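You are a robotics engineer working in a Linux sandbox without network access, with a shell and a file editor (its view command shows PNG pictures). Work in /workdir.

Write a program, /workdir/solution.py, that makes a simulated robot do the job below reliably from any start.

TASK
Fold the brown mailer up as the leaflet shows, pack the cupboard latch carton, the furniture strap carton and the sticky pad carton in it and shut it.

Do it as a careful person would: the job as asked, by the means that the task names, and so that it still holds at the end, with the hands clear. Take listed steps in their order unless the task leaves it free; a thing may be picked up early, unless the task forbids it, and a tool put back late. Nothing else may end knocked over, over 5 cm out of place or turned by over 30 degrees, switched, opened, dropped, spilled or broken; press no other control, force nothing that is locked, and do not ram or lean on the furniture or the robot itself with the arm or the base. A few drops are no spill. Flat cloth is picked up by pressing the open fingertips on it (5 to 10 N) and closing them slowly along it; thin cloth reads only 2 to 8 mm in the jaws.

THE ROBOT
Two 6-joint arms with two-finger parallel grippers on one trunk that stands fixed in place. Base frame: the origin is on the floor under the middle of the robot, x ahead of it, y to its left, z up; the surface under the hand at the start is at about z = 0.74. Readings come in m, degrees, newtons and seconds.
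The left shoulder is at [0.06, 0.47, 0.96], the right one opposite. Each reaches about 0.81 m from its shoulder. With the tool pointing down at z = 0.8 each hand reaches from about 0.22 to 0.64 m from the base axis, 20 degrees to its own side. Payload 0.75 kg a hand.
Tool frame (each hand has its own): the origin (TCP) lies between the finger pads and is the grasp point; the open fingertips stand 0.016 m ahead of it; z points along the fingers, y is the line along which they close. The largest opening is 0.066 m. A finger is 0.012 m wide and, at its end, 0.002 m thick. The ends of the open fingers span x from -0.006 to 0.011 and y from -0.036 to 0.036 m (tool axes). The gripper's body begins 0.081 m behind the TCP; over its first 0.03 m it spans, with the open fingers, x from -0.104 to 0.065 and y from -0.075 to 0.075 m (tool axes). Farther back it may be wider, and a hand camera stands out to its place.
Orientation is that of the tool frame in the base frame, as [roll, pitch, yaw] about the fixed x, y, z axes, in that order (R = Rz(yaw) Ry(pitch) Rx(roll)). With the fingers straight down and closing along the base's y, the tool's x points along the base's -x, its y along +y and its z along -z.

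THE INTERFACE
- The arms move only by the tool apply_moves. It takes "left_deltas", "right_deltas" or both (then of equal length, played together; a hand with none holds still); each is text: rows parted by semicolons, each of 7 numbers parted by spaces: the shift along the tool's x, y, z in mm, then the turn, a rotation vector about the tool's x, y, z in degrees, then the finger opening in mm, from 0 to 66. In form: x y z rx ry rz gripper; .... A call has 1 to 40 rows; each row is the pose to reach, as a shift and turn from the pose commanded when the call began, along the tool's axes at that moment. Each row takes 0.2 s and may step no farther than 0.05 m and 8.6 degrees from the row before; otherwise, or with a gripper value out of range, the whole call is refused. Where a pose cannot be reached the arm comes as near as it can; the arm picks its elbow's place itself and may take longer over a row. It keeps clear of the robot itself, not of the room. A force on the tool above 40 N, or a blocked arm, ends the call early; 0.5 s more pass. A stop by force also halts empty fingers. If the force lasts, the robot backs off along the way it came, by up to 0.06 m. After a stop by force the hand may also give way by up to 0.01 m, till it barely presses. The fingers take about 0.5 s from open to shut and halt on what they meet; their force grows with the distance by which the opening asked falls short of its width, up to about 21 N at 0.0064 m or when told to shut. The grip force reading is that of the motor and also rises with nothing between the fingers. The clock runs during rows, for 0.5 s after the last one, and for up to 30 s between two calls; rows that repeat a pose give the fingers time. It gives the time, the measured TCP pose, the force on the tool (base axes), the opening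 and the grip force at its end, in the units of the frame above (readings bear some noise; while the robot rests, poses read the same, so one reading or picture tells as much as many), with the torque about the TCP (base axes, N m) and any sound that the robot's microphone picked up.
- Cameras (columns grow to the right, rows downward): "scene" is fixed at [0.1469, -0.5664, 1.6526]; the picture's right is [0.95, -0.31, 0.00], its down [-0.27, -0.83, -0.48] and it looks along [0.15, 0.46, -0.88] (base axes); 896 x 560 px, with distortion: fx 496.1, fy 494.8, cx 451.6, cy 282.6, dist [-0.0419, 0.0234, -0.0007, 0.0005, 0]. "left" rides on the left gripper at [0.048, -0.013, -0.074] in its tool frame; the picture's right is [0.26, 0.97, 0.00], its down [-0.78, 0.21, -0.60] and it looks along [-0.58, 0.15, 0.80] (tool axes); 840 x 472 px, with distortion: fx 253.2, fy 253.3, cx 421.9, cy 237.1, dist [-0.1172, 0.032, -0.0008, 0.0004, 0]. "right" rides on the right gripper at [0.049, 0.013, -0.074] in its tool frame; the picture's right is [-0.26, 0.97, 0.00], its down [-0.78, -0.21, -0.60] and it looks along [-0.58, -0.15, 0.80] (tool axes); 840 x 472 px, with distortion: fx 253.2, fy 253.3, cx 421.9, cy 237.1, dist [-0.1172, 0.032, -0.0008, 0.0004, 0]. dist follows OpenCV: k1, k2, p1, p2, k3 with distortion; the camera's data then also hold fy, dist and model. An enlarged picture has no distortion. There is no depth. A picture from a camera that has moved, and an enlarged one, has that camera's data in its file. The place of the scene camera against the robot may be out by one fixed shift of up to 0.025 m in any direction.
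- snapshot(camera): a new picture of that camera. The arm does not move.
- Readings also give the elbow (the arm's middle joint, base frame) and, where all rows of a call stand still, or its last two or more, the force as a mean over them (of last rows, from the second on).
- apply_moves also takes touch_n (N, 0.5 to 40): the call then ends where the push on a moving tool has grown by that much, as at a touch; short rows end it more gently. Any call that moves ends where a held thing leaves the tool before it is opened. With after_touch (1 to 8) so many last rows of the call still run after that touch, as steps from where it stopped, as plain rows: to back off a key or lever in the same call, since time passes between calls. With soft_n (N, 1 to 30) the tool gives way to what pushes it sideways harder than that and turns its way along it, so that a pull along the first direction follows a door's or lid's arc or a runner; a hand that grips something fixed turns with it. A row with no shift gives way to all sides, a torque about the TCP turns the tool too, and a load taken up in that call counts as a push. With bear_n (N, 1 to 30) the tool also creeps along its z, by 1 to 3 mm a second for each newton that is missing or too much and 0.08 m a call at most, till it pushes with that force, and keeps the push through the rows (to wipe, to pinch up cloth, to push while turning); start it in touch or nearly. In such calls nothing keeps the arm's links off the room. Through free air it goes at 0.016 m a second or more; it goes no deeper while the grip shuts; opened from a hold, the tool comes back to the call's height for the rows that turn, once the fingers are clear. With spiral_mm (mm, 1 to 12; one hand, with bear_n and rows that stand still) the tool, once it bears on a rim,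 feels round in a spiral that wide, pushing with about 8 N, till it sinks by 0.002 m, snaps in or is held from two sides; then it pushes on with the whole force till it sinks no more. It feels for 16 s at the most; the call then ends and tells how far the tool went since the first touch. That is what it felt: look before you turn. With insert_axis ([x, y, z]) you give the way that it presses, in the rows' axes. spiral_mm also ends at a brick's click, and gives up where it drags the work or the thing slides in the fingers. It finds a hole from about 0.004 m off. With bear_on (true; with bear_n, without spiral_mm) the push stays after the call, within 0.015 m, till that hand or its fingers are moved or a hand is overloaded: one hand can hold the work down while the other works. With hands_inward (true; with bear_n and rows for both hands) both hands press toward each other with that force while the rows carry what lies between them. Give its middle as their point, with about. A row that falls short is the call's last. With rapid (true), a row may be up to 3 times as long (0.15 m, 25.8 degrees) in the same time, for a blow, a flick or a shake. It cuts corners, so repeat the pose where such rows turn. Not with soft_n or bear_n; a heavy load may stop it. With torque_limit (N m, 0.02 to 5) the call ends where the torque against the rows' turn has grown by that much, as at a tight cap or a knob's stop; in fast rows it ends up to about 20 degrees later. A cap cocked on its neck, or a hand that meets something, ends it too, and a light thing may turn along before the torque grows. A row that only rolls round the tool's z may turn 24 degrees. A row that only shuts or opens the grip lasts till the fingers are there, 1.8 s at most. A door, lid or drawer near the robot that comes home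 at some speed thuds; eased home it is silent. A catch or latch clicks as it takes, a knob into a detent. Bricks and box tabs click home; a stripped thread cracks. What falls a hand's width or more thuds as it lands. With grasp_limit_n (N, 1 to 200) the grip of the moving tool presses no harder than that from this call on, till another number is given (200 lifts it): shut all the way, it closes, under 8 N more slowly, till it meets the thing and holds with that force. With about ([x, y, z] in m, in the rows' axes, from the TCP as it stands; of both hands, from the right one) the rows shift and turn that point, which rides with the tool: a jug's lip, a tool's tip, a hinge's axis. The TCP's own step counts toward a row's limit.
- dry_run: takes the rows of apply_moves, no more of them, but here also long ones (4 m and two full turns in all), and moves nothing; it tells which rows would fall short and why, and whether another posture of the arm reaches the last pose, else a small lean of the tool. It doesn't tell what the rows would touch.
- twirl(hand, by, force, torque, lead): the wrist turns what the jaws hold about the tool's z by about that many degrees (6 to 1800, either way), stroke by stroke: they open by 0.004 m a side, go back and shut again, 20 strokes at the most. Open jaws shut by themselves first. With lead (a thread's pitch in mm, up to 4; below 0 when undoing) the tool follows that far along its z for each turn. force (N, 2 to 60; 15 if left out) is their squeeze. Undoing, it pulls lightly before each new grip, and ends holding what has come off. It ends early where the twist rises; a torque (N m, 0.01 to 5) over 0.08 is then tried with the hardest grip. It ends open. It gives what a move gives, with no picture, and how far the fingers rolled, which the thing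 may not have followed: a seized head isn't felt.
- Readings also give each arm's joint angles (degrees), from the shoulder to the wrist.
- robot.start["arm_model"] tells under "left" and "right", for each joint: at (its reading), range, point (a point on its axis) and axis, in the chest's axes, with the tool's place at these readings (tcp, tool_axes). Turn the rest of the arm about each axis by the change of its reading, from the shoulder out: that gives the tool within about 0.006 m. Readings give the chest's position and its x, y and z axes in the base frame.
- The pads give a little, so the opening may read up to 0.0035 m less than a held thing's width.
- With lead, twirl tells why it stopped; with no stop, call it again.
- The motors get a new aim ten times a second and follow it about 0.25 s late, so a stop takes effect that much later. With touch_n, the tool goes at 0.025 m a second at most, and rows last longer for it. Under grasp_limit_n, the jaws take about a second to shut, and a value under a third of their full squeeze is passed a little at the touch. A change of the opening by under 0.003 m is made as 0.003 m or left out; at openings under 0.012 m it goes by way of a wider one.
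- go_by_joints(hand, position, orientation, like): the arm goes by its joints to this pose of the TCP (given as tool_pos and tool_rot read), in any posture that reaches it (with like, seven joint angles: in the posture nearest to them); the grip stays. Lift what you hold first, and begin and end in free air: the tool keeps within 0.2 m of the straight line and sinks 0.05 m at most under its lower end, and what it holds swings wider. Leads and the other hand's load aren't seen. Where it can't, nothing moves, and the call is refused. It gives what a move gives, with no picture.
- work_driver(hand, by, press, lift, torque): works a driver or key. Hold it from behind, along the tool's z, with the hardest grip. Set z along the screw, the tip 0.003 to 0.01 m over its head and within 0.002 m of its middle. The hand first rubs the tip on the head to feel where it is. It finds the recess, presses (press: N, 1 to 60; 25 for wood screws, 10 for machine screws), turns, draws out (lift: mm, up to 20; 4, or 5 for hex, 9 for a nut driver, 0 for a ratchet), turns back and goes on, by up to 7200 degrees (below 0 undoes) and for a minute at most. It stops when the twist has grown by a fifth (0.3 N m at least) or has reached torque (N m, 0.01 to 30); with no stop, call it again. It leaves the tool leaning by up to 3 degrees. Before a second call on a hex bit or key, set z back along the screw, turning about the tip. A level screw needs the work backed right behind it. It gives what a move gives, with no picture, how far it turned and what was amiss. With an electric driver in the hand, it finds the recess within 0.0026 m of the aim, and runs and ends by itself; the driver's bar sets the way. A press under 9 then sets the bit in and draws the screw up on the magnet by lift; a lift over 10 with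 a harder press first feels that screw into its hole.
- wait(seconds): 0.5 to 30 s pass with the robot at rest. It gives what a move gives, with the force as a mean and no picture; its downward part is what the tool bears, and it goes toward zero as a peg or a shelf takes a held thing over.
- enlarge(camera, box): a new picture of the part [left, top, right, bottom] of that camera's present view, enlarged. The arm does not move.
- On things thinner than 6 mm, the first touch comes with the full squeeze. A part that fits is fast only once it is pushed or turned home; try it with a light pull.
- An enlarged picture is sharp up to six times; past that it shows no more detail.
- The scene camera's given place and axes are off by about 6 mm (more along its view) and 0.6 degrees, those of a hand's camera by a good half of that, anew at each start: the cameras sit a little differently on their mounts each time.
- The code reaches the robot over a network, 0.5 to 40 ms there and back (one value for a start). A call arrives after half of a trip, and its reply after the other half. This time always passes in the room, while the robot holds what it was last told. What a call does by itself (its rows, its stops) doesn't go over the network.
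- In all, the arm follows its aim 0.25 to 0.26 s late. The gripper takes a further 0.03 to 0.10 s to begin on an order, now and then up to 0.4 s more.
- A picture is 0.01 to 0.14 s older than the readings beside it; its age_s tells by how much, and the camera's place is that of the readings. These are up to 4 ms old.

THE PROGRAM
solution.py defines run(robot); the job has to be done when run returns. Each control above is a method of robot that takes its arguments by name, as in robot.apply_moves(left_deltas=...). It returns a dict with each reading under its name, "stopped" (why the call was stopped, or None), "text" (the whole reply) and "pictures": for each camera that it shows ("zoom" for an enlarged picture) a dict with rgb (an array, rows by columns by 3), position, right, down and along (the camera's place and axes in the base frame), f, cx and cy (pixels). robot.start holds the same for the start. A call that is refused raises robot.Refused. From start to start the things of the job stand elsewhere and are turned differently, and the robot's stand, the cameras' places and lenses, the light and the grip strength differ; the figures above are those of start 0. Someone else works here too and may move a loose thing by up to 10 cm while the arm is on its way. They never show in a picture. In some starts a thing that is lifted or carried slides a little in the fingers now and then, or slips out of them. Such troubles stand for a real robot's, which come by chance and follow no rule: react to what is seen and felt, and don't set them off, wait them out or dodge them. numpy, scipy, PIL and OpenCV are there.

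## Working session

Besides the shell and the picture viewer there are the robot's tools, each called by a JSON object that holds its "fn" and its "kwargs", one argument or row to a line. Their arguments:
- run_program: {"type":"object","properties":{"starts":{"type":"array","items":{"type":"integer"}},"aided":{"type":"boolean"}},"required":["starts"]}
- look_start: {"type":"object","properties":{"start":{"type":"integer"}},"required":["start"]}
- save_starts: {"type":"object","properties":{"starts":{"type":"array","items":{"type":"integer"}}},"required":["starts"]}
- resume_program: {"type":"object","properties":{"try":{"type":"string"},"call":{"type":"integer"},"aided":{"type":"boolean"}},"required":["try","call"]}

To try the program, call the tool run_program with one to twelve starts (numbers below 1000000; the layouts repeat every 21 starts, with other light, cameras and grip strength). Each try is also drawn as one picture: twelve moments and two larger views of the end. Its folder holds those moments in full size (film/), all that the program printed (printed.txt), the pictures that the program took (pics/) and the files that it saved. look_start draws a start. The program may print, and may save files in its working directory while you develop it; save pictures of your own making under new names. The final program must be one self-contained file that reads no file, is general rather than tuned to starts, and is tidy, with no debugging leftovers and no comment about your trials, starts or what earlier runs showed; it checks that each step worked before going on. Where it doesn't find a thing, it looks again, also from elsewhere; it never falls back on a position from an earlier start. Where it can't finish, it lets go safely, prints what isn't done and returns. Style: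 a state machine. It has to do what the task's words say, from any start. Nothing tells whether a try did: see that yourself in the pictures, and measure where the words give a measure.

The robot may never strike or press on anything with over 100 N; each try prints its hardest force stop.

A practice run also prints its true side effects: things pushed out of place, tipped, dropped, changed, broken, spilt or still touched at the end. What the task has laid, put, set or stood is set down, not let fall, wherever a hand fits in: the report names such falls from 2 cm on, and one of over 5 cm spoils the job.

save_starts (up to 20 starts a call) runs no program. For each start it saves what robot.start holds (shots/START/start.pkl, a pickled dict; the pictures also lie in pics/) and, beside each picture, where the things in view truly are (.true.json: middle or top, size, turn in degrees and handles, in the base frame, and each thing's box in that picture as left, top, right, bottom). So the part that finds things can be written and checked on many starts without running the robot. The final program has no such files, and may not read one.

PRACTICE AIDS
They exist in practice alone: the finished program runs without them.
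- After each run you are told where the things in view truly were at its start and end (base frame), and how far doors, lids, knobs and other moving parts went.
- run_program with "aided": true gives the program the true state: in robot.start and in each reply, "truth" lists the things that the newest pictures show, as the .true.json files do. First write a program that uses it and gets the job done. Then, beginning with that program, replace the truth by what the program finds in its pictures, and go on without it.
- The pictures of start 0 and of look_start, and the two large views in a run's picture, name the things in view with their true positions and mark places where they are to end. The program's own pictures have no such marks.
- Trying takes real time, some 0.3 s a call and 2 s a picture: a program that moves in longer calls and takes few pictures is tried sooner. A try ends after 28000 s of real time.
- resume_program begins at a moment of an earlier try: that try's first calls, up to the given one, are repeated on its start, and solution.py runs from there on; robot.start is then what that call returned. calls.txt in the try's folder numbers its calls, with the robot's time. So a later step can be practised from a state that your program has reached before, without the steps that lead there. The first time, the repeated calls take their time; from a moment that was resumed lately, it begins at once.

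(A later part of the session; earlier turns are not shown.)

```bash
cd /workdir/dev; cat core.py
```

```text
import copy
import itertools
import re

import numpy as np
import cv2
from scipy.optimize import least_squares
from scipy.spatial import cKDTree
from scipy.spatial.transform import Rotation

# Lengths are in millimetres and angles in degrees throughout.

# ---------------------------------------------------------------- geometry

X, Y, Z = np.eye(3)
TABLE = 740.0


def vec(*a):
    return np.array(a, float)


def unit(v):
    v = np.asarray(v, float)
    return v / np.linalg.norm(v, axis=-1, keepdims=True)


def cos(a):
    return np.cos(np.radians(a))


def sin(a):
    return np.sin(np.radians(a))


def atan2(y, x):
    return np.degrees(np.arctan2(y, x))


def wrap(a, period=360.0):
    return (a + period / 2) % period - period / 2


def turn(v):
    """Rotation matrix of a rotation vector."""
    return cv2.Rodrigues(np.radians(np.asarray(v, float)))[0]


def turn_vector(R):
    return np.degrees(Rotation.from_matrix(R).as_rotvec())


def rot_x(a):
    c, s = cos(a), sin(a)
    return np.array([[1, 0, 0], [0, c, -s], [0, s, c]])


def rot_y(a):
    c, s = cos(a), sin(a)
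    return np.array([[c, 0, s], [0, 1, 0], [-s, 0, c]])


def rot_z(a):
    c, s = cos(a), sin(a)
    return np.array([[c, -s, 0], [s, c, 0], [0, 0, 1]])


class Pose:
    """A rigid placement; a * b is b given in the frame a."""

    def __init__(self, p=(0, 0, 0), R=None):
        self.p = np.array(p, float)
        self.R = np.eye(3) if R is None else R

    def __mul__(self, other):
        return Pose(self.p + self.R @ other.p, self.R @ other.R)

    def __call__(self, points):
        return np.asarray(points, float) @ self.R.T + self.p

    @property
    def yaw(self):
        return atan2(self.R[1, 0], self.R[0, 0])

    def inverse(self):
        return Pose(-self.R.T @ self.p, self.R.T)

    def shifted(self, d):
        return Pose(self.p + d, self.R)

    def nudged(self, x):
        """Shifted by x[:3] and turned about its own origin by x[3:]."""
        return Pose(self.p + x[:3], turn(x[3:]) @ self.R)

    def minus(self, other):
        return np.r_[self.p - other.p, turn_vector(self.R @ other.R.T)]


def on_table(x, y, yaw):
    return Pose((x, y, TABLE), rot_z(yaw))


def grip_axes(yaw, lean_x=0.0, lean_y=0.0):
    """Tool axes pointing down with the camera side toward `yaw`; the body leans toward +x and +y by the angles given."""
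    return turn((-lean_y, lean_x, 0)) @ rot_z(yaw) @ np.diag([1.0, -1.0, -1.0])


class Trouble(Exception):
    """A step cannot go on as planned."""


# ---------------------------------------------------------------- arms

SIDE = {"left": 1, "right": -1}
UPPER_ARM, FOREARM, HAND = vec(59.55, 0, 300), 300.0, 199.8
FLANGE = np.array([[0, 0, 1.0], [0, 1, 0], [-1, 0, 0]])
TIP = Pose((2.6, 0, 16))
JOINT_LOW = vec(-170, -100, 14, -168, -100, -170)
JOINT_HIGH = vec(170, 71, 175, 168, 122, 170)
FRICTION = vec(0.16, 0.76, 0.42, 0.14, 0.2, 0.14)
SAG = vec(0, -0.85, 0, 0, 0, 0)
STIFFNESS = vec(1.3, 4.4, 4.4, 0.45, 1.8, 0.3) * 1000
CALIBRATION_SPREAD = np.r_[1, 1, 1.5, 3, 3, 4, [1.0] * 3, [0.4] * 3, [3.0] * 3, [0.5] * 3]
WORK_MIDDLE = vec(330, 0, TABLE)


def forward(side, q):
    """Pose of the TCP, and a point on each joint's axis with its direction."""
    shoulder = vec(60, 470 * side, 960)
    waist = rot_z(-side * q[0])
    upper = waist @ rot_y(q[1])
    lower = upper @ rot_y(q[2] - 90)
    elbow = shoulder + upper @ UPPER_ARM
    wrist = elbow + lower[:, 0] * FOREARM
    rolled = lower @ rot_x(-side * q[3])
    hand = rolled @ rot_y(q[4]) @ rot_x(-side * q[5])
    points = np.array([shoulder, shoulder, elbow, wrist, wrist, wrist])
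    axes = np.array([-side * Z, waist[:, 1], waist[:, 1], -side * lower[:, 0], rolled[:, 1], -side * hand[:, 0]])
    return Pose(wrist + hand[:, 0] * HAND, hand @ FLANGE), points, axes


def backward(side, pose, near):
    """Joint angles nearest to `near` that give the TCP's pose, or None."""
    w = pose.p - pose.R[:, 2] * HAND - vec(60, 470 * side, 960)
    reach, span, upper = np.hypot(w[0], w[1]), np.linalg.norm(w), np.linalg.norm(UPPER_ARM)
    if span >= upper + FOREARM:
        return None
    waist = atan2(w[1], w[0])
    rise = atan2(w[2], reach) + np.degrees(np.arccos((upper ** 2 + span ** 2 - FOREARM ** 2) / (2 * upper * span)))
    shoulder = atan2(UPPER_ARM[2], UPPER_ARM[0]) - rise
    pitch = atan2(upper * sin(rise) - w[2], reach - upper * cos(rise))
    M = (rot_z(waist) @ rot_y(pitch)).T @ pose.R @ FLANGE.T
    bend = np.degrees(np.arccos(np.clip(M[0, 0], -1, 1)))
    roll, spin = -side * atan2(M[1, 0], -M[2, 0]), -side * atan2(M[0, 1], M[0, 2])
    arm = [-side * waist, shoulder, pitch + 90 - shoulder]
    options = [vec(*arm, near[3] + wrap(roll + flip - near[3]), sign * bend, near[5] + wrap(spin + flip - near[5]))
               for flip, sign in ((0, 1), (180, -1))]
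    return min(options, key=lambda q: np.abs(q - near).sum())


class Arm:
    """One arm: its readings, its calibration and the aim last sent to it. Poses are those of the fingertips' middle."""

    def __init__(self, name, reply):
        self.name, self.side = name, SIDE[name]
        self.calibration, self.bias = np.zeros(18), np.zeros(6)
        self.eye = Pose((48.6, -12.9 * self.side, -74.1), unit(np.array(
            [[0.2559 * self.side, 0.9667, 0], [-0.7758, 0.2053 * self.side, -0.5966], [-0.5768, 0.1527 * self.side, 0.8025]])).T)
        self.read(reply)
        self.opening = self.width
        self.rest_at(self.joints)

    def read(self, reply):
        angles = np.delete(np.array(reply[self.name + "_joint angles"], float), 2)
        tcp = Pose(np.array(reply[self.name + "_tool_pos"]) * 1000,
                   Rotation.from_euler("xyz", reply[self.name + "_tool_rot"], degrees=True).as_matrix())
        pose, points, axes = forward(self.side, angles)
        J = np.vstack([np.radians(np.cross(axes, pose.p - points)).T / 0.06, axes.T / 0.04])
        error = tcp.minus(pose) / np.repeat([0.06, 0.04], 3)
        self.joints = angles + np.linalg.solve(J.T @ J + np.eye(6) / 0.04 ** 2, J.T @ error)
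        self.width = reply[self.name + "_gripper_width"] * 1000
        self.force = np.array(reply[self.name + "_wrist_force"], float)

    def rest_at(self, q):
        self.aim, self.wanted, self.drag = q.copy(), q.copy(), np.zeros(6)

    def frames(self, calibration=None):
        c = self.calibration if calibration is None else calibration
        stand = Pose(WORK_MIDDLE + c[12:15], turn(c[15:18])) * Pose(-WORK_MIDDLE)
        return stand, c[:6], Pose(c[6:9], turn(c[9:12])) * TIP

    def pose_at(self, q, calibration=None):
        stand, offsets, tool = self.frames(calibration)
        return stand * forward(self.side, q + offsets)[0] * tool

    def joints_for(self, pose, near):
        stand, offsets, tool = self.frames()
        q = backward(self.side, stand.inverse() * pose * tool.inverse(), near + offsets)
        return None if q is None else q - offsets

    @property
    def pose(self):
        return self.pose_at(self.joints)

    @property
    def goal(self):
        return self.pose_at(self.wanted)

    def camera_pose(self):
        return self.pose * TIP.inverse() * self.eye

    def yielding(self, q, push):
        """How far the joints' aim has to lie beyond q for the fingertips to push with the given force."""
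        pose, points, axes = forward(self.side, q)
        return np.cross(axes, (pose * TIP).p - points) @ push / STIFFNESS


class Way:
    """A waypoint; what is left out stays as it was. `push` is a force to exert there, `dwell` a number of rows to stay,
    and `roomy` lets the hand roll the long way round where its last joint needs that."""

    def __init__(self, pose=None, opening=None, push=None, step=None, dwell=0, roomy=False):
        self.pose, self.opening, self.push, self.step, self.dwell, self.roomy = pose, opening, push, step, dwell, roomy


class Motion:
    """Turns waypoints into rows, leading each joint's aim by its friction."""

    def __init__(self, robot):
        self.robot = robot
        self.arms = {name: Arm(name, robot.start) for name in SIDE}
        self.push = {name: np.zeros(3) for name in SIDE}
        self.clicks = 0

    def take(self, reply):
        self.clicks += sum(line.count("click") for line in reply["text"].splitlines() if line.startswith("heard"))
        for arm in self.arms.values():
            arm.read(reply)

    @staticmethod
    def line(arm, pose, target, q, pace, least, roomy):
        """Joint angles along the straight way from one pose to another."""
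        d, roll = target.minus(pose), 0
        if roomy:
            tilt = np.cross(pose.R[:, 2], target.R[:, 2])
            d[3:] = tilt / (np.linalg.norm(tilt) + 1e-9) * atan2(np.linalg.norm(tilt), pose.R[:, 2] @ target.R[:, 2])
            tilted = Motion.line(arm, pose, pose.nudged(d), q, pace, 0, None)[-1]
            roll = wrap(arm.joints_for(target, tilted)[5]) - tilted[5]
        count = max(int(np.ceil(max(np.linalg.norm(d[:3]) / pace, np.hypot(np.linalg.norm(d[3:]), roll) / min(7, pace)) - 1e-3)), least, 1)
        joints, checked = [q], 5 if roomy is None else 6
        for t in np.arange(1, count + 1) / count:
            q = arm.joints_for(pose.nudged(d * t) * Pose(R=rot_z(-arm.side * roll * t)), q)
            if q is None or ((q < JOINT_LOW) | (q > JOINT_HIGH))[:checked].any() or np.abs(q - joints[-1]).max() > 40:
                raise Trouble(f"the {arm.name} arm cannot reach {np.round(target.p)}")
            joints.append(q)
        return joints[1:]

    def plan(self, arm, ways, step):
        """Rows (joints, opening, push) along the waypoints; raises Trouble where the arm cannot follow."""
        pose, q, opening, push, rows = arm.goal, arm.wanted, arm.opening, self.push[arm.name], []
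        for way in ways:
            way = Way(way) if isinstance(way, Pose) else way
            target = way.pose or pose
            end_push = push if way.push is None else np.asarray(way.push, float)
            end_opening = opening if way.opening is None else way.opening
            line = self.line(arm, pose, target, q, way.step or step, int(np.ceil(np.linalg.norm(end_push - push) / 3)), way.roomy)
            rows += [(q, opening + (end_opening - opening) * t, push + (end_push - push) * t)
                     for q, t in zip(line, np.linspace(0, 1, len(line) + 1)[1:])]
            q = line[-1]
            rows += [rows[-1]] * way.dwell
            pose, opening, push = target, end_opening, end_push
        return rows

    def reaches(self, arm, *ways):
        try:
            return bool(self.plan(arm, ways, 25.0))
        except Trouble:
            return False

    def send(self, aims, carrying=False, **options):
        """Plays rows of (joint aim, opening) for each arm. A flap that leaves the fingers ends nothing, a load that is carried does."""
        first, length = 0, max(map(len, aims.values()))
        while first < length:
            text = {}
            for arm, rows in aims.items():
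                origin = forward(arm.side, arm.aim)[0].inverse()
                steps = [(origin * forward(arm.side, q)[0], opening) for q, opening in rows[first:first + 40]]
                text[arm.name + "_deltas"] = "; ".join(
                    " ".join(f"{x:.3f}" for x in (*s.p, *turn_vector(s.R), np.clip(opening, 0, 66))) for s, opening in steps)
            reply = self.robot.apply_moves(**text, **options)
            self.take(reply)
            stop = reply["stopped"]
            if stop and "left the tool" in stop and not carrying:
                first += int(re.search(r"row (\d+)", stop + " row 40")[1]) - 1
                aims = {arm: aims.get(arm) or [(arm.aim, arm.opening)] * length for arm in self.arms.values()}
                for arm in aims:
                    arm.aim = arm.joints
                continue
            if stop or "short" in reply["text"]:
                for arm in self.arms.values():
                    arm.rest_at(arm.joints)
                    self.push[arm.name] = np.zeros(3)
                raise Trouble(f"a move ended early: {stop or 'a row fell short'}")
            for arm, rows in aims.items():
                arm.aim, arm.opening = rows[first:first + 40][-1]
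            first += 40

    def move(self, paths, step=25.0, free=True, **options):
        """Plays the waypoints of one arm or of both together; `free` tells that they end without a load."""
        plans = {arm: self.plan(arm, ways, step) for arm, ways in paths.items()}
        length = max(map(len, plans.values()))
        aims = {}
        for arm, rows in plans.items():
            aims[arm] = []
            for q, opening, push in rows + [rows[-1]] * (length - len(rows)):
                arm.drag = np.clip(arm.drag + (q - arm.wanted) / 0.08, -1, 1)
                arm.wanted, self.push[arm.name] = q, push
                aims[arm].append((q + SAG + arm.bias + FRICTION * arm.drag + arm.yielding(q, push), opening))
        self.send(aims, **options)
        for arm in plans:
            if free and not self.push[arm.name].any():
                arm.bias = arm.bias + 0.6 * np.clip(arm.wanted - arm.joints, -1, 1) * np.abs(arm.drag)

    def settle(self, arm, within=0.7, tries=4):
        """Brings a free arm to its goal by correcting the aim of each joint that is off."""
        for _ in range(tries):
            if np.linalg.norm(arm.pose.p - arm.goal.p) < within:
                return
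            error = arm.wanted - arm.joints
            off = np.abs(error) > vec(0.04, 0.04, 0.05, 0.12, 0.08, 0.3)
            arm.drag = np.where(off, np.sign(error), arm.drag)
            self.send({arm: [(np.where(off, arm.wanted + SAG + arm.bias + 0.9 * FRICTION * arm.drag, arm.aim), arm.opening)]})
            arm.bias = arm.bias + 0.8 * off * np.clip(arm.wanted - arm.joints, -1, 1)

    def swing(self, arm, pose, near=None):
        """Goes to a pose in free air by the joints, which also makes the arm's aim known exactly."""
        q = arm.joints_for(pose, arm.wanted if near is None else near)
        if q is None:
            raise Trouble(f"the {arm.name} arm cannot reach {np.round(pose.p)}")
        tcp = forward(arm.side, q)[0]
        self.take(self.robot.go_by_joints(
            hand=arm.name, position=(tcp.p / 1000).tolist(),
            orientation=Rotation.from_matrix(tcp.R).as_euler("xyz", degrees=True).tolist(), like=np.insert(q, 2, 0).tolist()))
        arm.rest_at(arm.joints)
        self.push[arm.name] = np.zeros(3)
```

{"fn": "resume_program", "kwargs": {
  "try": "057_start2",
  "call": 28,
  "aided": true
}}

```text
start 2: the program ran to its end; ended at 670 s after 357 calls; force stops 1, the hardest at 40 N; side effects: none; picture: runs/058_start2/film.png
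truly, at the start (base frame, m): brown mailer middle [0.323, -0.035, 0.741], turned -109.0 degrees; cupboard latch carton middle [0.394, 0.347, 0.748], turned -29.0 degrees; brown mailer inside top [0.327, -0.036, 0.743], turned -109.0 degrees; furniture strap carton middle [0.433, -0.279, 0.748], turned 149.0 degrees; sticky pad carton middle [0.417, -0.375, 0.748], turned 26.0 degrees; brown mailer left front ear middle [0.275, 0.103, 0.741], turned to -0.0 degrees (shut 90.0, open 0.0); brown mailer left outer wall middle [0.364, 0.087, 0.741], turned to -0.0 degrees (shut 90.0, open 0.0); brown mailer front wall middle [0.237, -0.006, 0.741], turned to 0.0 degrees (shut 90.0, open 0.0); brown mailer left wall top middle [0.376, 0.123, 0.741], turned to 0.0 degrees (shut 90.0, open 0.0); brown mailer left inner wall middle [0.388, 0.158, 0.741], turned to 0.0 degrees (shut 90.0, open 0.0); brown mailer right inner wall middle [0.258, -0.227, 0.741], turned to 0.0 degrees (shut 90.0, open 0.0); brown mailer right wall top middle [0.27, -0.192, 0.741], turned to 0.0 degrees (shut 90.0, open 0.0); brown mailer right back ear middle [0.371, -0.172, 0.741], turned to 0.0 degrees (shut 90.0, open 0.0); brown mailer right outer wall middle [0.282, -0.156, 0.741], turned to -0.0 degrees (shut 90.0, open 0.0); brown mailer left back ear middle [0.445, 0.046, 0.741], turned to 0.0 degrees (shut 90.0, open 0.0); brown mailer right lid wing middle [0.459, -0.194, 0.741], turned to 0.0 degrees (shut 90.0, open 0.0)
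truly, at the end (base frame, m): brown mailer middle [0.396, -0.047, 0.742], turned -84.0 degrees; cupboard latch carton middle [0.401, 0.344, 0.748], turned 0.0 degrees; brown mailer inside top [0.4, -0.046, 0.743], turned -84.0 degrees; furniture strap carton middle [0.306, -0.344, 0.748], turned -180.0 degrees; sticky pad carton middle [0.417, -0.375, 0.748], turned 26.0 degrees; brown mailer left inner wall middle [0.383, 0.084, 0.844], turned to 0.8 degrees (shut 90.0, open 0.0); brown mailer right front ear middle [0.341, -0.152, 0.781], turned to 66.9 degrees (shut 90.0, open 0.0); brown mailer right inner wall middle [0.416, -0.249, 0.745], turned to -1.2 degrees (shut 90.0, open 0.0); brown mailer right wall top middle [0.412, -0.212, 0.742], turned to 4.4 degrees (shut 90.0, open 0.0); brown mailer left wall top middle [0.384, 0.072, 0.809], turned to 0.6 degrees (shut 90.0, open 0.0); brown mailer right outer wall middle [0.408, -0.174, 0.742], turned to 0.4 degrees (shut 90.0, open 0.0); brown mailer right back ear middle [0.475, -0.135, 0.78], turned to 76.4 degrees (shut 90.0, open 0.0); brown mailer left outer wall middle [0.385, 0.059, 0.774], turned to 69.1 degrees (shut 90.0, open 0.0); brown mailer left front ear middle [0.324, 0.036, 0.783], turned to 92.2 degrees (shut 90.0, open 0.0); brown mailer front wall middle [0.315, -0.055, 0.765], turned to 43.6 degrees (shut 90.0, open 0.0); brown mailer left back ear middle [0.457, 0.049, 0.781], turned to 92.6 degrees (shut 90.0, open 0.0)
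truly, parts that move: brown mailer left front ear turns from 90 (shut) to 0 (open) degrees: -0 at the start, -50.2 to 172 on the way, 92.2 at the end; brown mailer left outer wall turns from 90 (shut) to 0 (open) degrees: -0 at the start, -0 to 133 on the way, 69.1 at the end; brown mailer front wall turns from 90 (shut) to 0 (open) degrees: 0 at the start, 0 to 146.1 on the way, 43.6 at the end; brown mailer left wall top turns from 90 (shut) to 0 (open) degrees: 0 at the start, -1.1 to 11.3 on the way, 0.6 at the end; brown mailer left inner wall turns from 90 (shut) to 0 (open) degrees: 0 at the start, -0.9 to 7.9 on the way, 0.8 at the end; brown mailer right inner wall turns from 90 (shut) to 0 (open) degrees: 0 at the start, -1.6 to 9.9 on the way, -1.2 at the end; brown mailer right wall top turns from 90 (shut) to 0 (open) degrees: 0 at the start, -0.2 to 10.1 on the way, 4.4 at the end; brown mailer right back ear turns from 90 (shut) to 0 (open) degrees: 0 at the start, -10.7 to 172 on the way, 76.4 at the end
fold the left ears: the left back ear stands at 7 degrees
fold the right ears: the right back ear stands at 13 degrees
fold the left side: the mailer is not seen where it should be
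fold the left side: the mailer has moved
fold the left side: a move ended early: stopped in row 22 (left hand): the force on the tool passed its limit at 40 N (the readings are from after the stop); the commanded pose is now the measured one
fold the left side: the mailer is not seen where it should be
not done: fold the left side; fold the tuck flap; fold the left wing; fold the right wing; pack the cupboard latch carton; pack the furniture strap carton; pack the sticky pad carton; shut the lid
```

```bash
cd /workdir/runs/058_start2; ls | head -30; grep -v "measure_arms\|travel" trace.txt | cut -c1-185 | sed -n '/ck03/,$p' | head -150
```

```text
calls.txt
ck01_28.pkl
ck02_70.pkl
ck03_98.pkl
ck04_142.pkl
ck05_183.pkl
ck05_213.pkl
ck06_230.pkl
ck06_259.pkl
ck07_276.pkl
ck08_310.pkl
ck08_352.pkl
ck08_362.pkl
ck08_375.pkl
f055_trouble.jpg
f068_trouble.jpg
f087_trouble.jpg
f090_trouble.jpg
f093_trouble.jpg
f096_trouble.jpg
film
film.png
fit006.pkl
fit008.pkl
fit010.pkl
fit014.pkl
fit016.pkl
fit030.pkl
fit032.pkl
fit034.pkl
== fold the back wall  ck03_98.pkl t134 real110
 LOOK wall:3 p30 [301.6  -1.5] -3.4 801/827 | dB -5.4 2.5 0.6 z1 t0 lbe=-0(0) rbe=-0(0) (1s)
    TEXT right joints allow a turn about the tool's z of: [200.0, -150.0]
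  hold_base:5<swing_wall:23      #101 r tip [-40.7 -16.3 110.3] err [-0.7 -1.3  0.3] F [-2 -5  0] w66.0
 LOOK hold_base:6<swing_wall:23 p32 [302.2  -0.8] -3.3 637/667 | dB -4.8 3.2 0.7 z1 t0 (0s)
    TEXT right joints allow a turn about the tool's z of: [200.0, -140.0]
  hold_base:7<swing_wall:23      #104 r tip [-28.  -15.   10.5] err [ 2.  -0.   0.5] F [1 2 1] w0.0
    TEXT right joints allow a turn about the tool's z of: [200.0, -140.0]
  hold_base:8<swing_wall:23      #105 r tip [-28.  -15.7   2.6] err [ 2.  -0.7 -0.2] F [ 1  1 25] w0.0
    TEXT left joints allow a turn about the tool's z of: [200.0, -150.0]
  lift_ear:2<swing_wall:25       #106 l tip [101.4 126.4  43.2] err [ 0.4  1.4 -1.8] F [-4  2  1] w49.3
 LOOK lift_ear:3<swing_wall:25 p34 [303.   -1.4] -3.5 190/198 | dB -4.0 2.6 0.5 z0 t0 (0s)
    TEXT left joints allow a turn about the tool's z of: [200.0, -150.0]
  lift_ear:12<swing_wall:25      #109 l tip [ 99.9 123.8  12.4] err [-1.1  1.1 -0.9] F [0 0 1] w49.3
    TEXT left joints allow a turn about the tool's z of: [200.0, -150.0]
    TEXT left joints allow a turn about the tool's z of: [200.0, -150.0]
    TEXT left joints allow a turn about the tool's z of: [200.0, -150.0]
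  lift_ear:14<swing_wall:25      #112 l tip [100.1 123.4   2.8] err [-0.9  0.7 -0.6] F [-2  2 10] w49.0
    TEXT left joints allow a turn about the tool's z of: [200.0, -150.0]
  lift_ear:15<swing_wall:25      #113 l tip [ 99.5 115.8   3.7] err [-1.5 -1.   0.3] F [-5  9  3] w50.8
    TEXT left joints allow a turn about the tool's z of: [190.0, -150.0]
  lift_ear:17<swing_wall:25      #114 l tip [ 99.8 115.4  11.7] err [-1.2 -0.9 -3. ] F [ 8  2 -3] w50.8
    TEXT left joints allow a turn about the tool's z of: [190.0, -150.0]
  lift_ear:17<swing_wall:25      #115 l tip [ 99.9 114.4  20.8] err [-1.1  0.1 -4.1] F [ 5  2 -4] w50.8
    TEXT left joints allow a turn about the tool's z of: [190.0, -160.0]
  lift_ear:17<swing_wall:25      #116 l tip [100.1 111.5  31.2] err [-1.   0.5 -3.2] F [ 5  2 -1] w50.5
    TEXT left joints allow a turn about the tool's z of: [180.0, -160.0]
  lift_ear:17<swing_wall:25      #117 l tip [ 99.9 108.   39. ] err [-1.2  1.6 -4.1] F [4 2 0] w50.5
    TEXT left joints allow a turn about the tool's z of: [180.0, -170.0]
  lift_ear:17<swing_wall:25      #118 l tip [ 99.9 102.9  47.9] err [-1.2  2.2 -3. ] F [6 0 0] w49.9
    TEXT left joints allow a turn about the tool's z of: [180.0, -170.0]
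  lift_ear:18<swing_wall:25      #119 l tip [100.9 124.3  68.6] err [-0.3 -0.6  0.2] F [ 5 -3 -4] w49.3
 LOOK lift_ear:20<swing_wall:25 p35 [302.6  -1. ] -3.7 192/192 | dB -4.4 3.0 0.3 z0 t0 lbe=17(18) (0s)
    TEXT left joints allow a turn about the tool's z of: [150.0, -190.0]
  swing_wall:27<wall:9           #121 l tip [104.3 136.7  32.9] err [ 0.8 -2.2  1.4] F [-3  1  3] w36.3
    TEXT left joints allow a turn about the tool's z of: [150.0, -190.0]
    TEXT left joints allow a turn about the tool's z of: [150.0, -190.0]
    TEXT left joints allow a turn about the tool's z of: [150.0, -190.0]
  swing_wall:29<wall:9           #124 l tip [104.3  94.2  11.3] err [0.8 2.  0.1] F [-4  4  2] w14.6
    TEXT left joints allow a turn about the tool's z of: [150.0, -190.0]
  swing_wall:30<wall:9           #125 l tip [105.8  95.2   9.8] err [ 2.3 -0.6  1.5] F [ 3 -3  2] w2.2
    TEXT left joints allow a turn about the tool's z of: [0.0, -340.0]
  swing_wall:32<wall:9           #126 l tip [56.3 99.7 49.7] err [-0.3  0.7  1.4] F [0 3 5] w2.2
    TEXT right joints allow a turn about the tool's z of: [200.0, -140.0]
  swing_wall:38<wall:9           #127 r tip [-127.   -14.8    2.7] err [ 1.7 -0.8 -0.1] F [-6  1 15] w0.0
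    TEXT left joints allow a turn about the tool's z of: [20.0, -330.0]
    TEXT right joints allow a turn about the tool's z of: [210.0, -130.0]
  swing_wall:39<wall:9           #128 r tip [-34.3 -13.1   2.5] err [-4.   1.9 -0.3] F [-6 -5 19] w0.0
  swing_wall:39<wall:9           #128 l tip [46.8 93.2 49.1] err [-9.8 -5.8 -0.5] F [-5  4  6] w2.5
 LOOK swing_wall:40<wall:9 p37 [381.   -2.9] -3.8 51/78 | dB -3.0 3.1 0.2 z0 t0 lbe=17(2) (0s)
    TEXT left joints allow a turn about the tool's z of: [20.0, -330.0]
  swing_wall:41<wall:9           #131 l tip [ 56.7 101.3  49. ] err [ 1.4  2.3 -0.6] F [ 5 -2  8] w2.8
    TEXT right joints allow a turn about the tool's z of: [210.0, -130.0]
  lift_off:2<swing_wall:42       #132 r tip [-23.2 -12.2  99.5] err [ 0.1 -0.9 -3. ] F [ 1 -1 -3] w0.0
    TEXT right joints allow a turn about the tool's z of: [260.0, -80.0]
  swing_wall:44<wall:9           #133 r tip [  -0.8 -210.1   10.9] err [-0.8 -0.1  0.1] F [-3 -2  2] w0.0
    TEXT right joints allow a turn about the tool's z of: [260.0, -80.0]
  swing_wall:45<wall:9           #134 r tip [   0.5 -209.6    4.2] err [0.5 0.4 1.4] F [-4 -5 23] w0.0
    TEXT left joints allow a turn about the tool's z of: [0.0, -340.0]
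  swing_wall:46<wall:9           #135 l tip [26.2 96.1 41.9] err [-1.3  0.5  1.4] F [ 4 -2  8] w2.2
    TEXT left joints allow a turn about the tool's z of: [0.0, -340.0]
  swing_wall:47<wall:9           #136 l tip [21.3 94.1 36.8] err [ 2.5 -0.1  4.4] F [ 7 -5 14] w3.1
    TEXT left joints allow a turn about the tool's z of: [30.0, -320.0]
  swing_wall:49<wall:9           #137 l tip [ 62.3 100.3  48.7] err [-1.4  1.4 -0.5] F [ 3  2 -4] w2.2
    TEXT left joints allow a turn about the tool's z of: [20.0, -320.0]
  swing_wall:50<wall:9           #138 l tip [ 55.9 178.8  73.9] err [ 0.1 -1.3  1.1] F [ 4 -1 -5] w36.0
    TEXT right joints allow a turn about the tool's z of: [250.0, -100.0]
  lift_off:2<swing_wall:51       #139 r tip [  -7.1 -209.8  105.8] err [0.3 0.2 1.6] F [ 0  0 -3] w0.0
    TEXT left joints allow a turn about the tool's z of: [90.0, -250.0]
    TEXT right joints allow a turn about the tool's z of: [240.0, -100.0]
 LOOK wall:11 p39 [382.2  -4.4] -1.5 638/755 | dB -4.8 2.6 0.5 z0 t0 lbe=-10(-8) rbe=-7(-4) (1s)
== fold the front wall  ck04_142.pkl t201 real227
 LOOK wall:3 p41 [381.4  -4.6] -1.4 640/755 | dB -5.6 2.4 0.6 z0 t0 lfe=1(1) (1s)
    TEXT right joints allow a turn about the tool's z of: [210.0, -140.0]
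  hold_base:5<swing_wall:23      #145 r tip [-29.1 -13.7 106. ] err [-2.1  1.3 -4. ] F [-4 -5  0] w66.0
 LOOK hold_base:6<swing_wall:23 p43 [382.2  -3.6] -1.5 498/579 | dB -4.8 3.4 0.5 z0 t0 (0s)
    TEXT right joints allow a turn about the tool's z of: [210.0, -130.0]
  hold_base:7<swing_wall:23      #148 r tip [-14.1 -17.1   9.3] err [ 2.9 -2.1 -0.7] F [1 2 2] w0.0
    TEXT right joints allow a turn about the tool's z of: [210.0, -130.0]
  hold_base:8<swing_wall:23      #149 r tip [-13.9 -17.2   2.8] err [ 3.1 -2.2  0. ] F [-2 -3 25] w0.0
    TEXT left joints allow a turn about the tool's z of: [210.0, -140.0]
  lift_ear:2<swing_wall:25       #150 l tip [-99.5 126.1  47.1] err [1.5 1.1 2.1] F [-2  2  2] w49.9
 LOOK lift_ear:3<swing_wall:25 p45 [382.5  -4.1] -1.3 203/223 | dB -4.5 2.9 0.7 z0 t0 (0s)
    TEXT left joints allow a turn about the tool's z of: [210.0, -140.0]
  lift_ear:12<swing_wall:25      #153 l tip [-100.9  124.2   13. ] err [ 0.1  1.4 -0.4] F [1 0 2] w49.9
    TEXT left joints allow a turn about the tool's z of: [210.0, -140.0]
    TEXT left joints allow a turn about the tool's z of: [210.0, -140.0]
    TEXT left joints allow a turn about the tool's z of: [210.0, -140.0]
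    TEXT left joints allow a turn about the tool's z of: [210.0, -140.0]
    TEXT left joints allow a turn about the tool's z of: [210.0, -140.0]
  lift_ear:14<swing_wall:25      #158 l tip [-101.   123.9    3.1] err [-0.   1.2 -0.3] F [ 0  0 11] w49.6
    TEXT left joints allow a turn about the tool's z of: [210.0, -130.0]
  lift_ear:15<swing_wall:25      #159 l tip [-100.8  115.4    3.4] err [ 0.2 -1.3 -0. ] F [-4 10  7] w51.5
    TEXT left joints allow a turn about the tool's z of: [200.0, -140.0]
  lift_ear:17<swing_wall:25      #160 l tip [-101.   115.3   13.5] err [ 0.  -1.  -1.3] F [ 4  1 -3] w51.2
    TEXT left joints allow a turn about the tool's z of: [200.0, -150.0]
  lift_ear:17<swing_wall:25      #161 l tip [-101.1  112.8   24.9] err [-0.  -1.5  0. ] F [ 5  0 -2] w51.2
    TEXT left joints allow a turn about the tool's z of: [190.0, -150.0]
  lift_ear:17<swing_wall:25      #162 l tip [-102.1  109.5   34.4] err [-1.  -1.6 -0.1] F [ 4  0 -3] w50.5
    TEXT left joints allow a turn about the tool's z of: [190.0, -160.0]
  lift_ear:17<swing_wall:25      #163 l tip [-103.6  104.5   41.5] err [-2.6 -1.9 -1.7] F [ 4 -3 -5] w50.2
    TEXT left joints allow a turn about the tool's z of: [180.0, -170.0]
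  lift_ear:17<swing_wall:25      #164 l tip [-104.7   99.9   48.6] err [-3.7 -0.8 -2.3] F [ 4 -3 -4] w50.2
    TEXT left joints allow a turn about the tool's z of: [180.0, -160.0]
  lift_ear:18<swing_wall:25      #165 l tip [-102.2  124.1   69.7] err [-1.1 -0.8  1.2] F [ 4 -4 -4] w49.9
 LOOK lift_ear:20<swing_wall:25 p46 [382.3  -4.6] -1.5 217/243 | dB -4.7 2.4 0.5 z0 t0 lfe=20(21) (0s)
    TEXT left joints allow a turn about the tool's z of: [120.0, -230.0]
  swing_wall:27<wall:9           #167 l tip [-103.3  136.6   34.6] err [ 0.2 -1.6  1. ] F [-2  2  2] w36.0
    TEXT left joints allow a turn about the tool's z of: [120.0, -230.0]
    TEXT left joints allow a turn about the tool's z of: [120.0, -230.0]
  swing_wall:29<wall:9           #169 l tip [-100.5   95.2   10.9] err [ 3.   2.9 -0.3] F [-1  3  2] w13.9
    TEXT left joints allow a turn about the tool's z of: [110.0, -230.0]
  swing_wall:30<wall:9           #170 l tip [-100.1   96.1    8.8] err [3.4 0.3 0.5] F [ 2 -3  2] w1.9
    TEXT left joints allow a turn about the tool's z of: [190.0, -160.0]
  swing_wall:32<wall:9           #171 l tip [-56.1 102.4  44.3] err [ 0.4  3.4 -4.1] F [  0  -1 -10] w2.2
    TEXT left joints allow a turn about the tool's z of: [190.0, -150.0]
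  swing_wall:41<wall:9           #172 l tip [-52.5 102.3  43.6] err [ 2.8  3.3 -0.7] F [-5  5 13] w2.2
    TEXT right joints allow a turn about the tool's z of: [210.0, -140.0]
  lift_off:2<swing_wall:42       #173 r tip [-20.4 -15.7 100.2] err [ 1.2  0.5 -2.5] F [ 0  1 -3] w0.0
    TEXT right joints allow a turn about the tool's z of: [260.0, -80.0]
  swing_wall:44<wall:9           #174 r tip [   0.3 -209.8   12.4] err [0.3 0.2 1.6] F [-2 -2  2] w0.0
    TEXT right joints allow a turn about the tool's z of: [270.0, -80.0]
  swing_wall:45<wall:9           #175 r tip [   2.  -209.1    4. ] err [2.  0.9 1.2] F [-5 -4 25] w0.0
    TEXT left joints allow a turn about the tool's z of: [290.0, -60.0]
  swing_wall:46<wall:9           #176 l tip [-27.6  98.3  37.1] err [3.3 2.2 0.7] F [-5  2 11] w2.2
    TEXT left joints allow a turn about the tool's z of: [330.0, -20.0]
  swing_wall:47<wall:9           #177 l tip [-22.5  97.2  31.9] err [0.5 2.  2.7] F [-9  6 25] w2.5
    TEXT left joints allow a turn about the tool's z of: [180.0, -170.0]
  swing_wall:49<wall:9           #178 l tip [-58.  101.1  43.3] err [ 4.7  2.2 -0.6] F [-2  2  2] w1.9
    TEXT left joints allow a turn about the tool's z of: [180.0, -160.0]
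  swing_wall:50<wall:9           #179 l tip [-56.7 173.6  86.5] err [1.9 0.  2.3] F [ 3 -1 -4] w36.0
    TEXT right joints allow a turn about the tool's z of: [250.0, -90.0]
  lift_off:2<swing_wall:51       #180 r tip [  -5.3 -209.2  106.9] err [ 0.5 -0.   2.8] F [ 1 -1 -3] w0.0
    TEXT left joints allow a turn about the tool's z of: [100.0, -250.0]
    TEXT right joints allow a turn about the tool's z of: [240.0, -100.0]
 LOOK wall:11 p48 [387.   -3.7] -0.8 641/752 | dB -5.0 3.3 0.2 z0 t0 lfe=-6(-5) rfe=-7(-6) (1s)
== fold the left ears  ck05_183.pkl t267 real329
    TEXT right joints allow a turn about the tool's z of: [210.0, -130.0]
  hold_base:5<ears:2             #184 r tip [-27.9 -38.2 107.7] err [-0.9  1.8 -2.3] F [-4 -4  0] w66.0
 LOOK hold_base:6<ears:2 p50 [388.3  -3.3] -0.6 514/617 | dB -3.7 3.7 0.4 z0 t0 (0s)
    TEXT right joints allow a turn about the tool's z of: [220.0, -130.0]
  hold_base:7<ears:2             #187 r tip [-16.8 -42.9   9.7] err [ 0.2 -2.9 -0.3] F [1 1 2] w0.0
    TEXT right joints allow a turn about the tool's z of: [220.0, -130.0]
  hold_base:8<ears:2             #188 r tip [-14.6 -41.7   2.9] err [ 2.4 -1.7  0.1] F [-1  0 26] w0.0
 LOOK ears:3 p52 [387.9  -3.1] -0.7 346/407 | dB -4.1 3.9 0.3 z0 t0 fw=76(78) bw=73(72) lfe=-6(-5) (0s)
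    TEXT left joints allow a turn about the tool's z of: [160.0, -180.0]
  fold_ear:12<ears:6             #191 l tip [-82.8 125.5  14.3] err [-0.1 -2.5  1. ] F [-1  2  2] w0.0
    TEXT left joints allow a turn about the tool's z of: [170.0, -170.0]
  fold_ear:14<ears:6             #192 l tip [-46.7  92.8  22.2] err [2.  2.8 0.3] F [-3  4  2] w45.0
    TEXT left joints allow a turn about the tool's z of: [170.0, -170.0]
```

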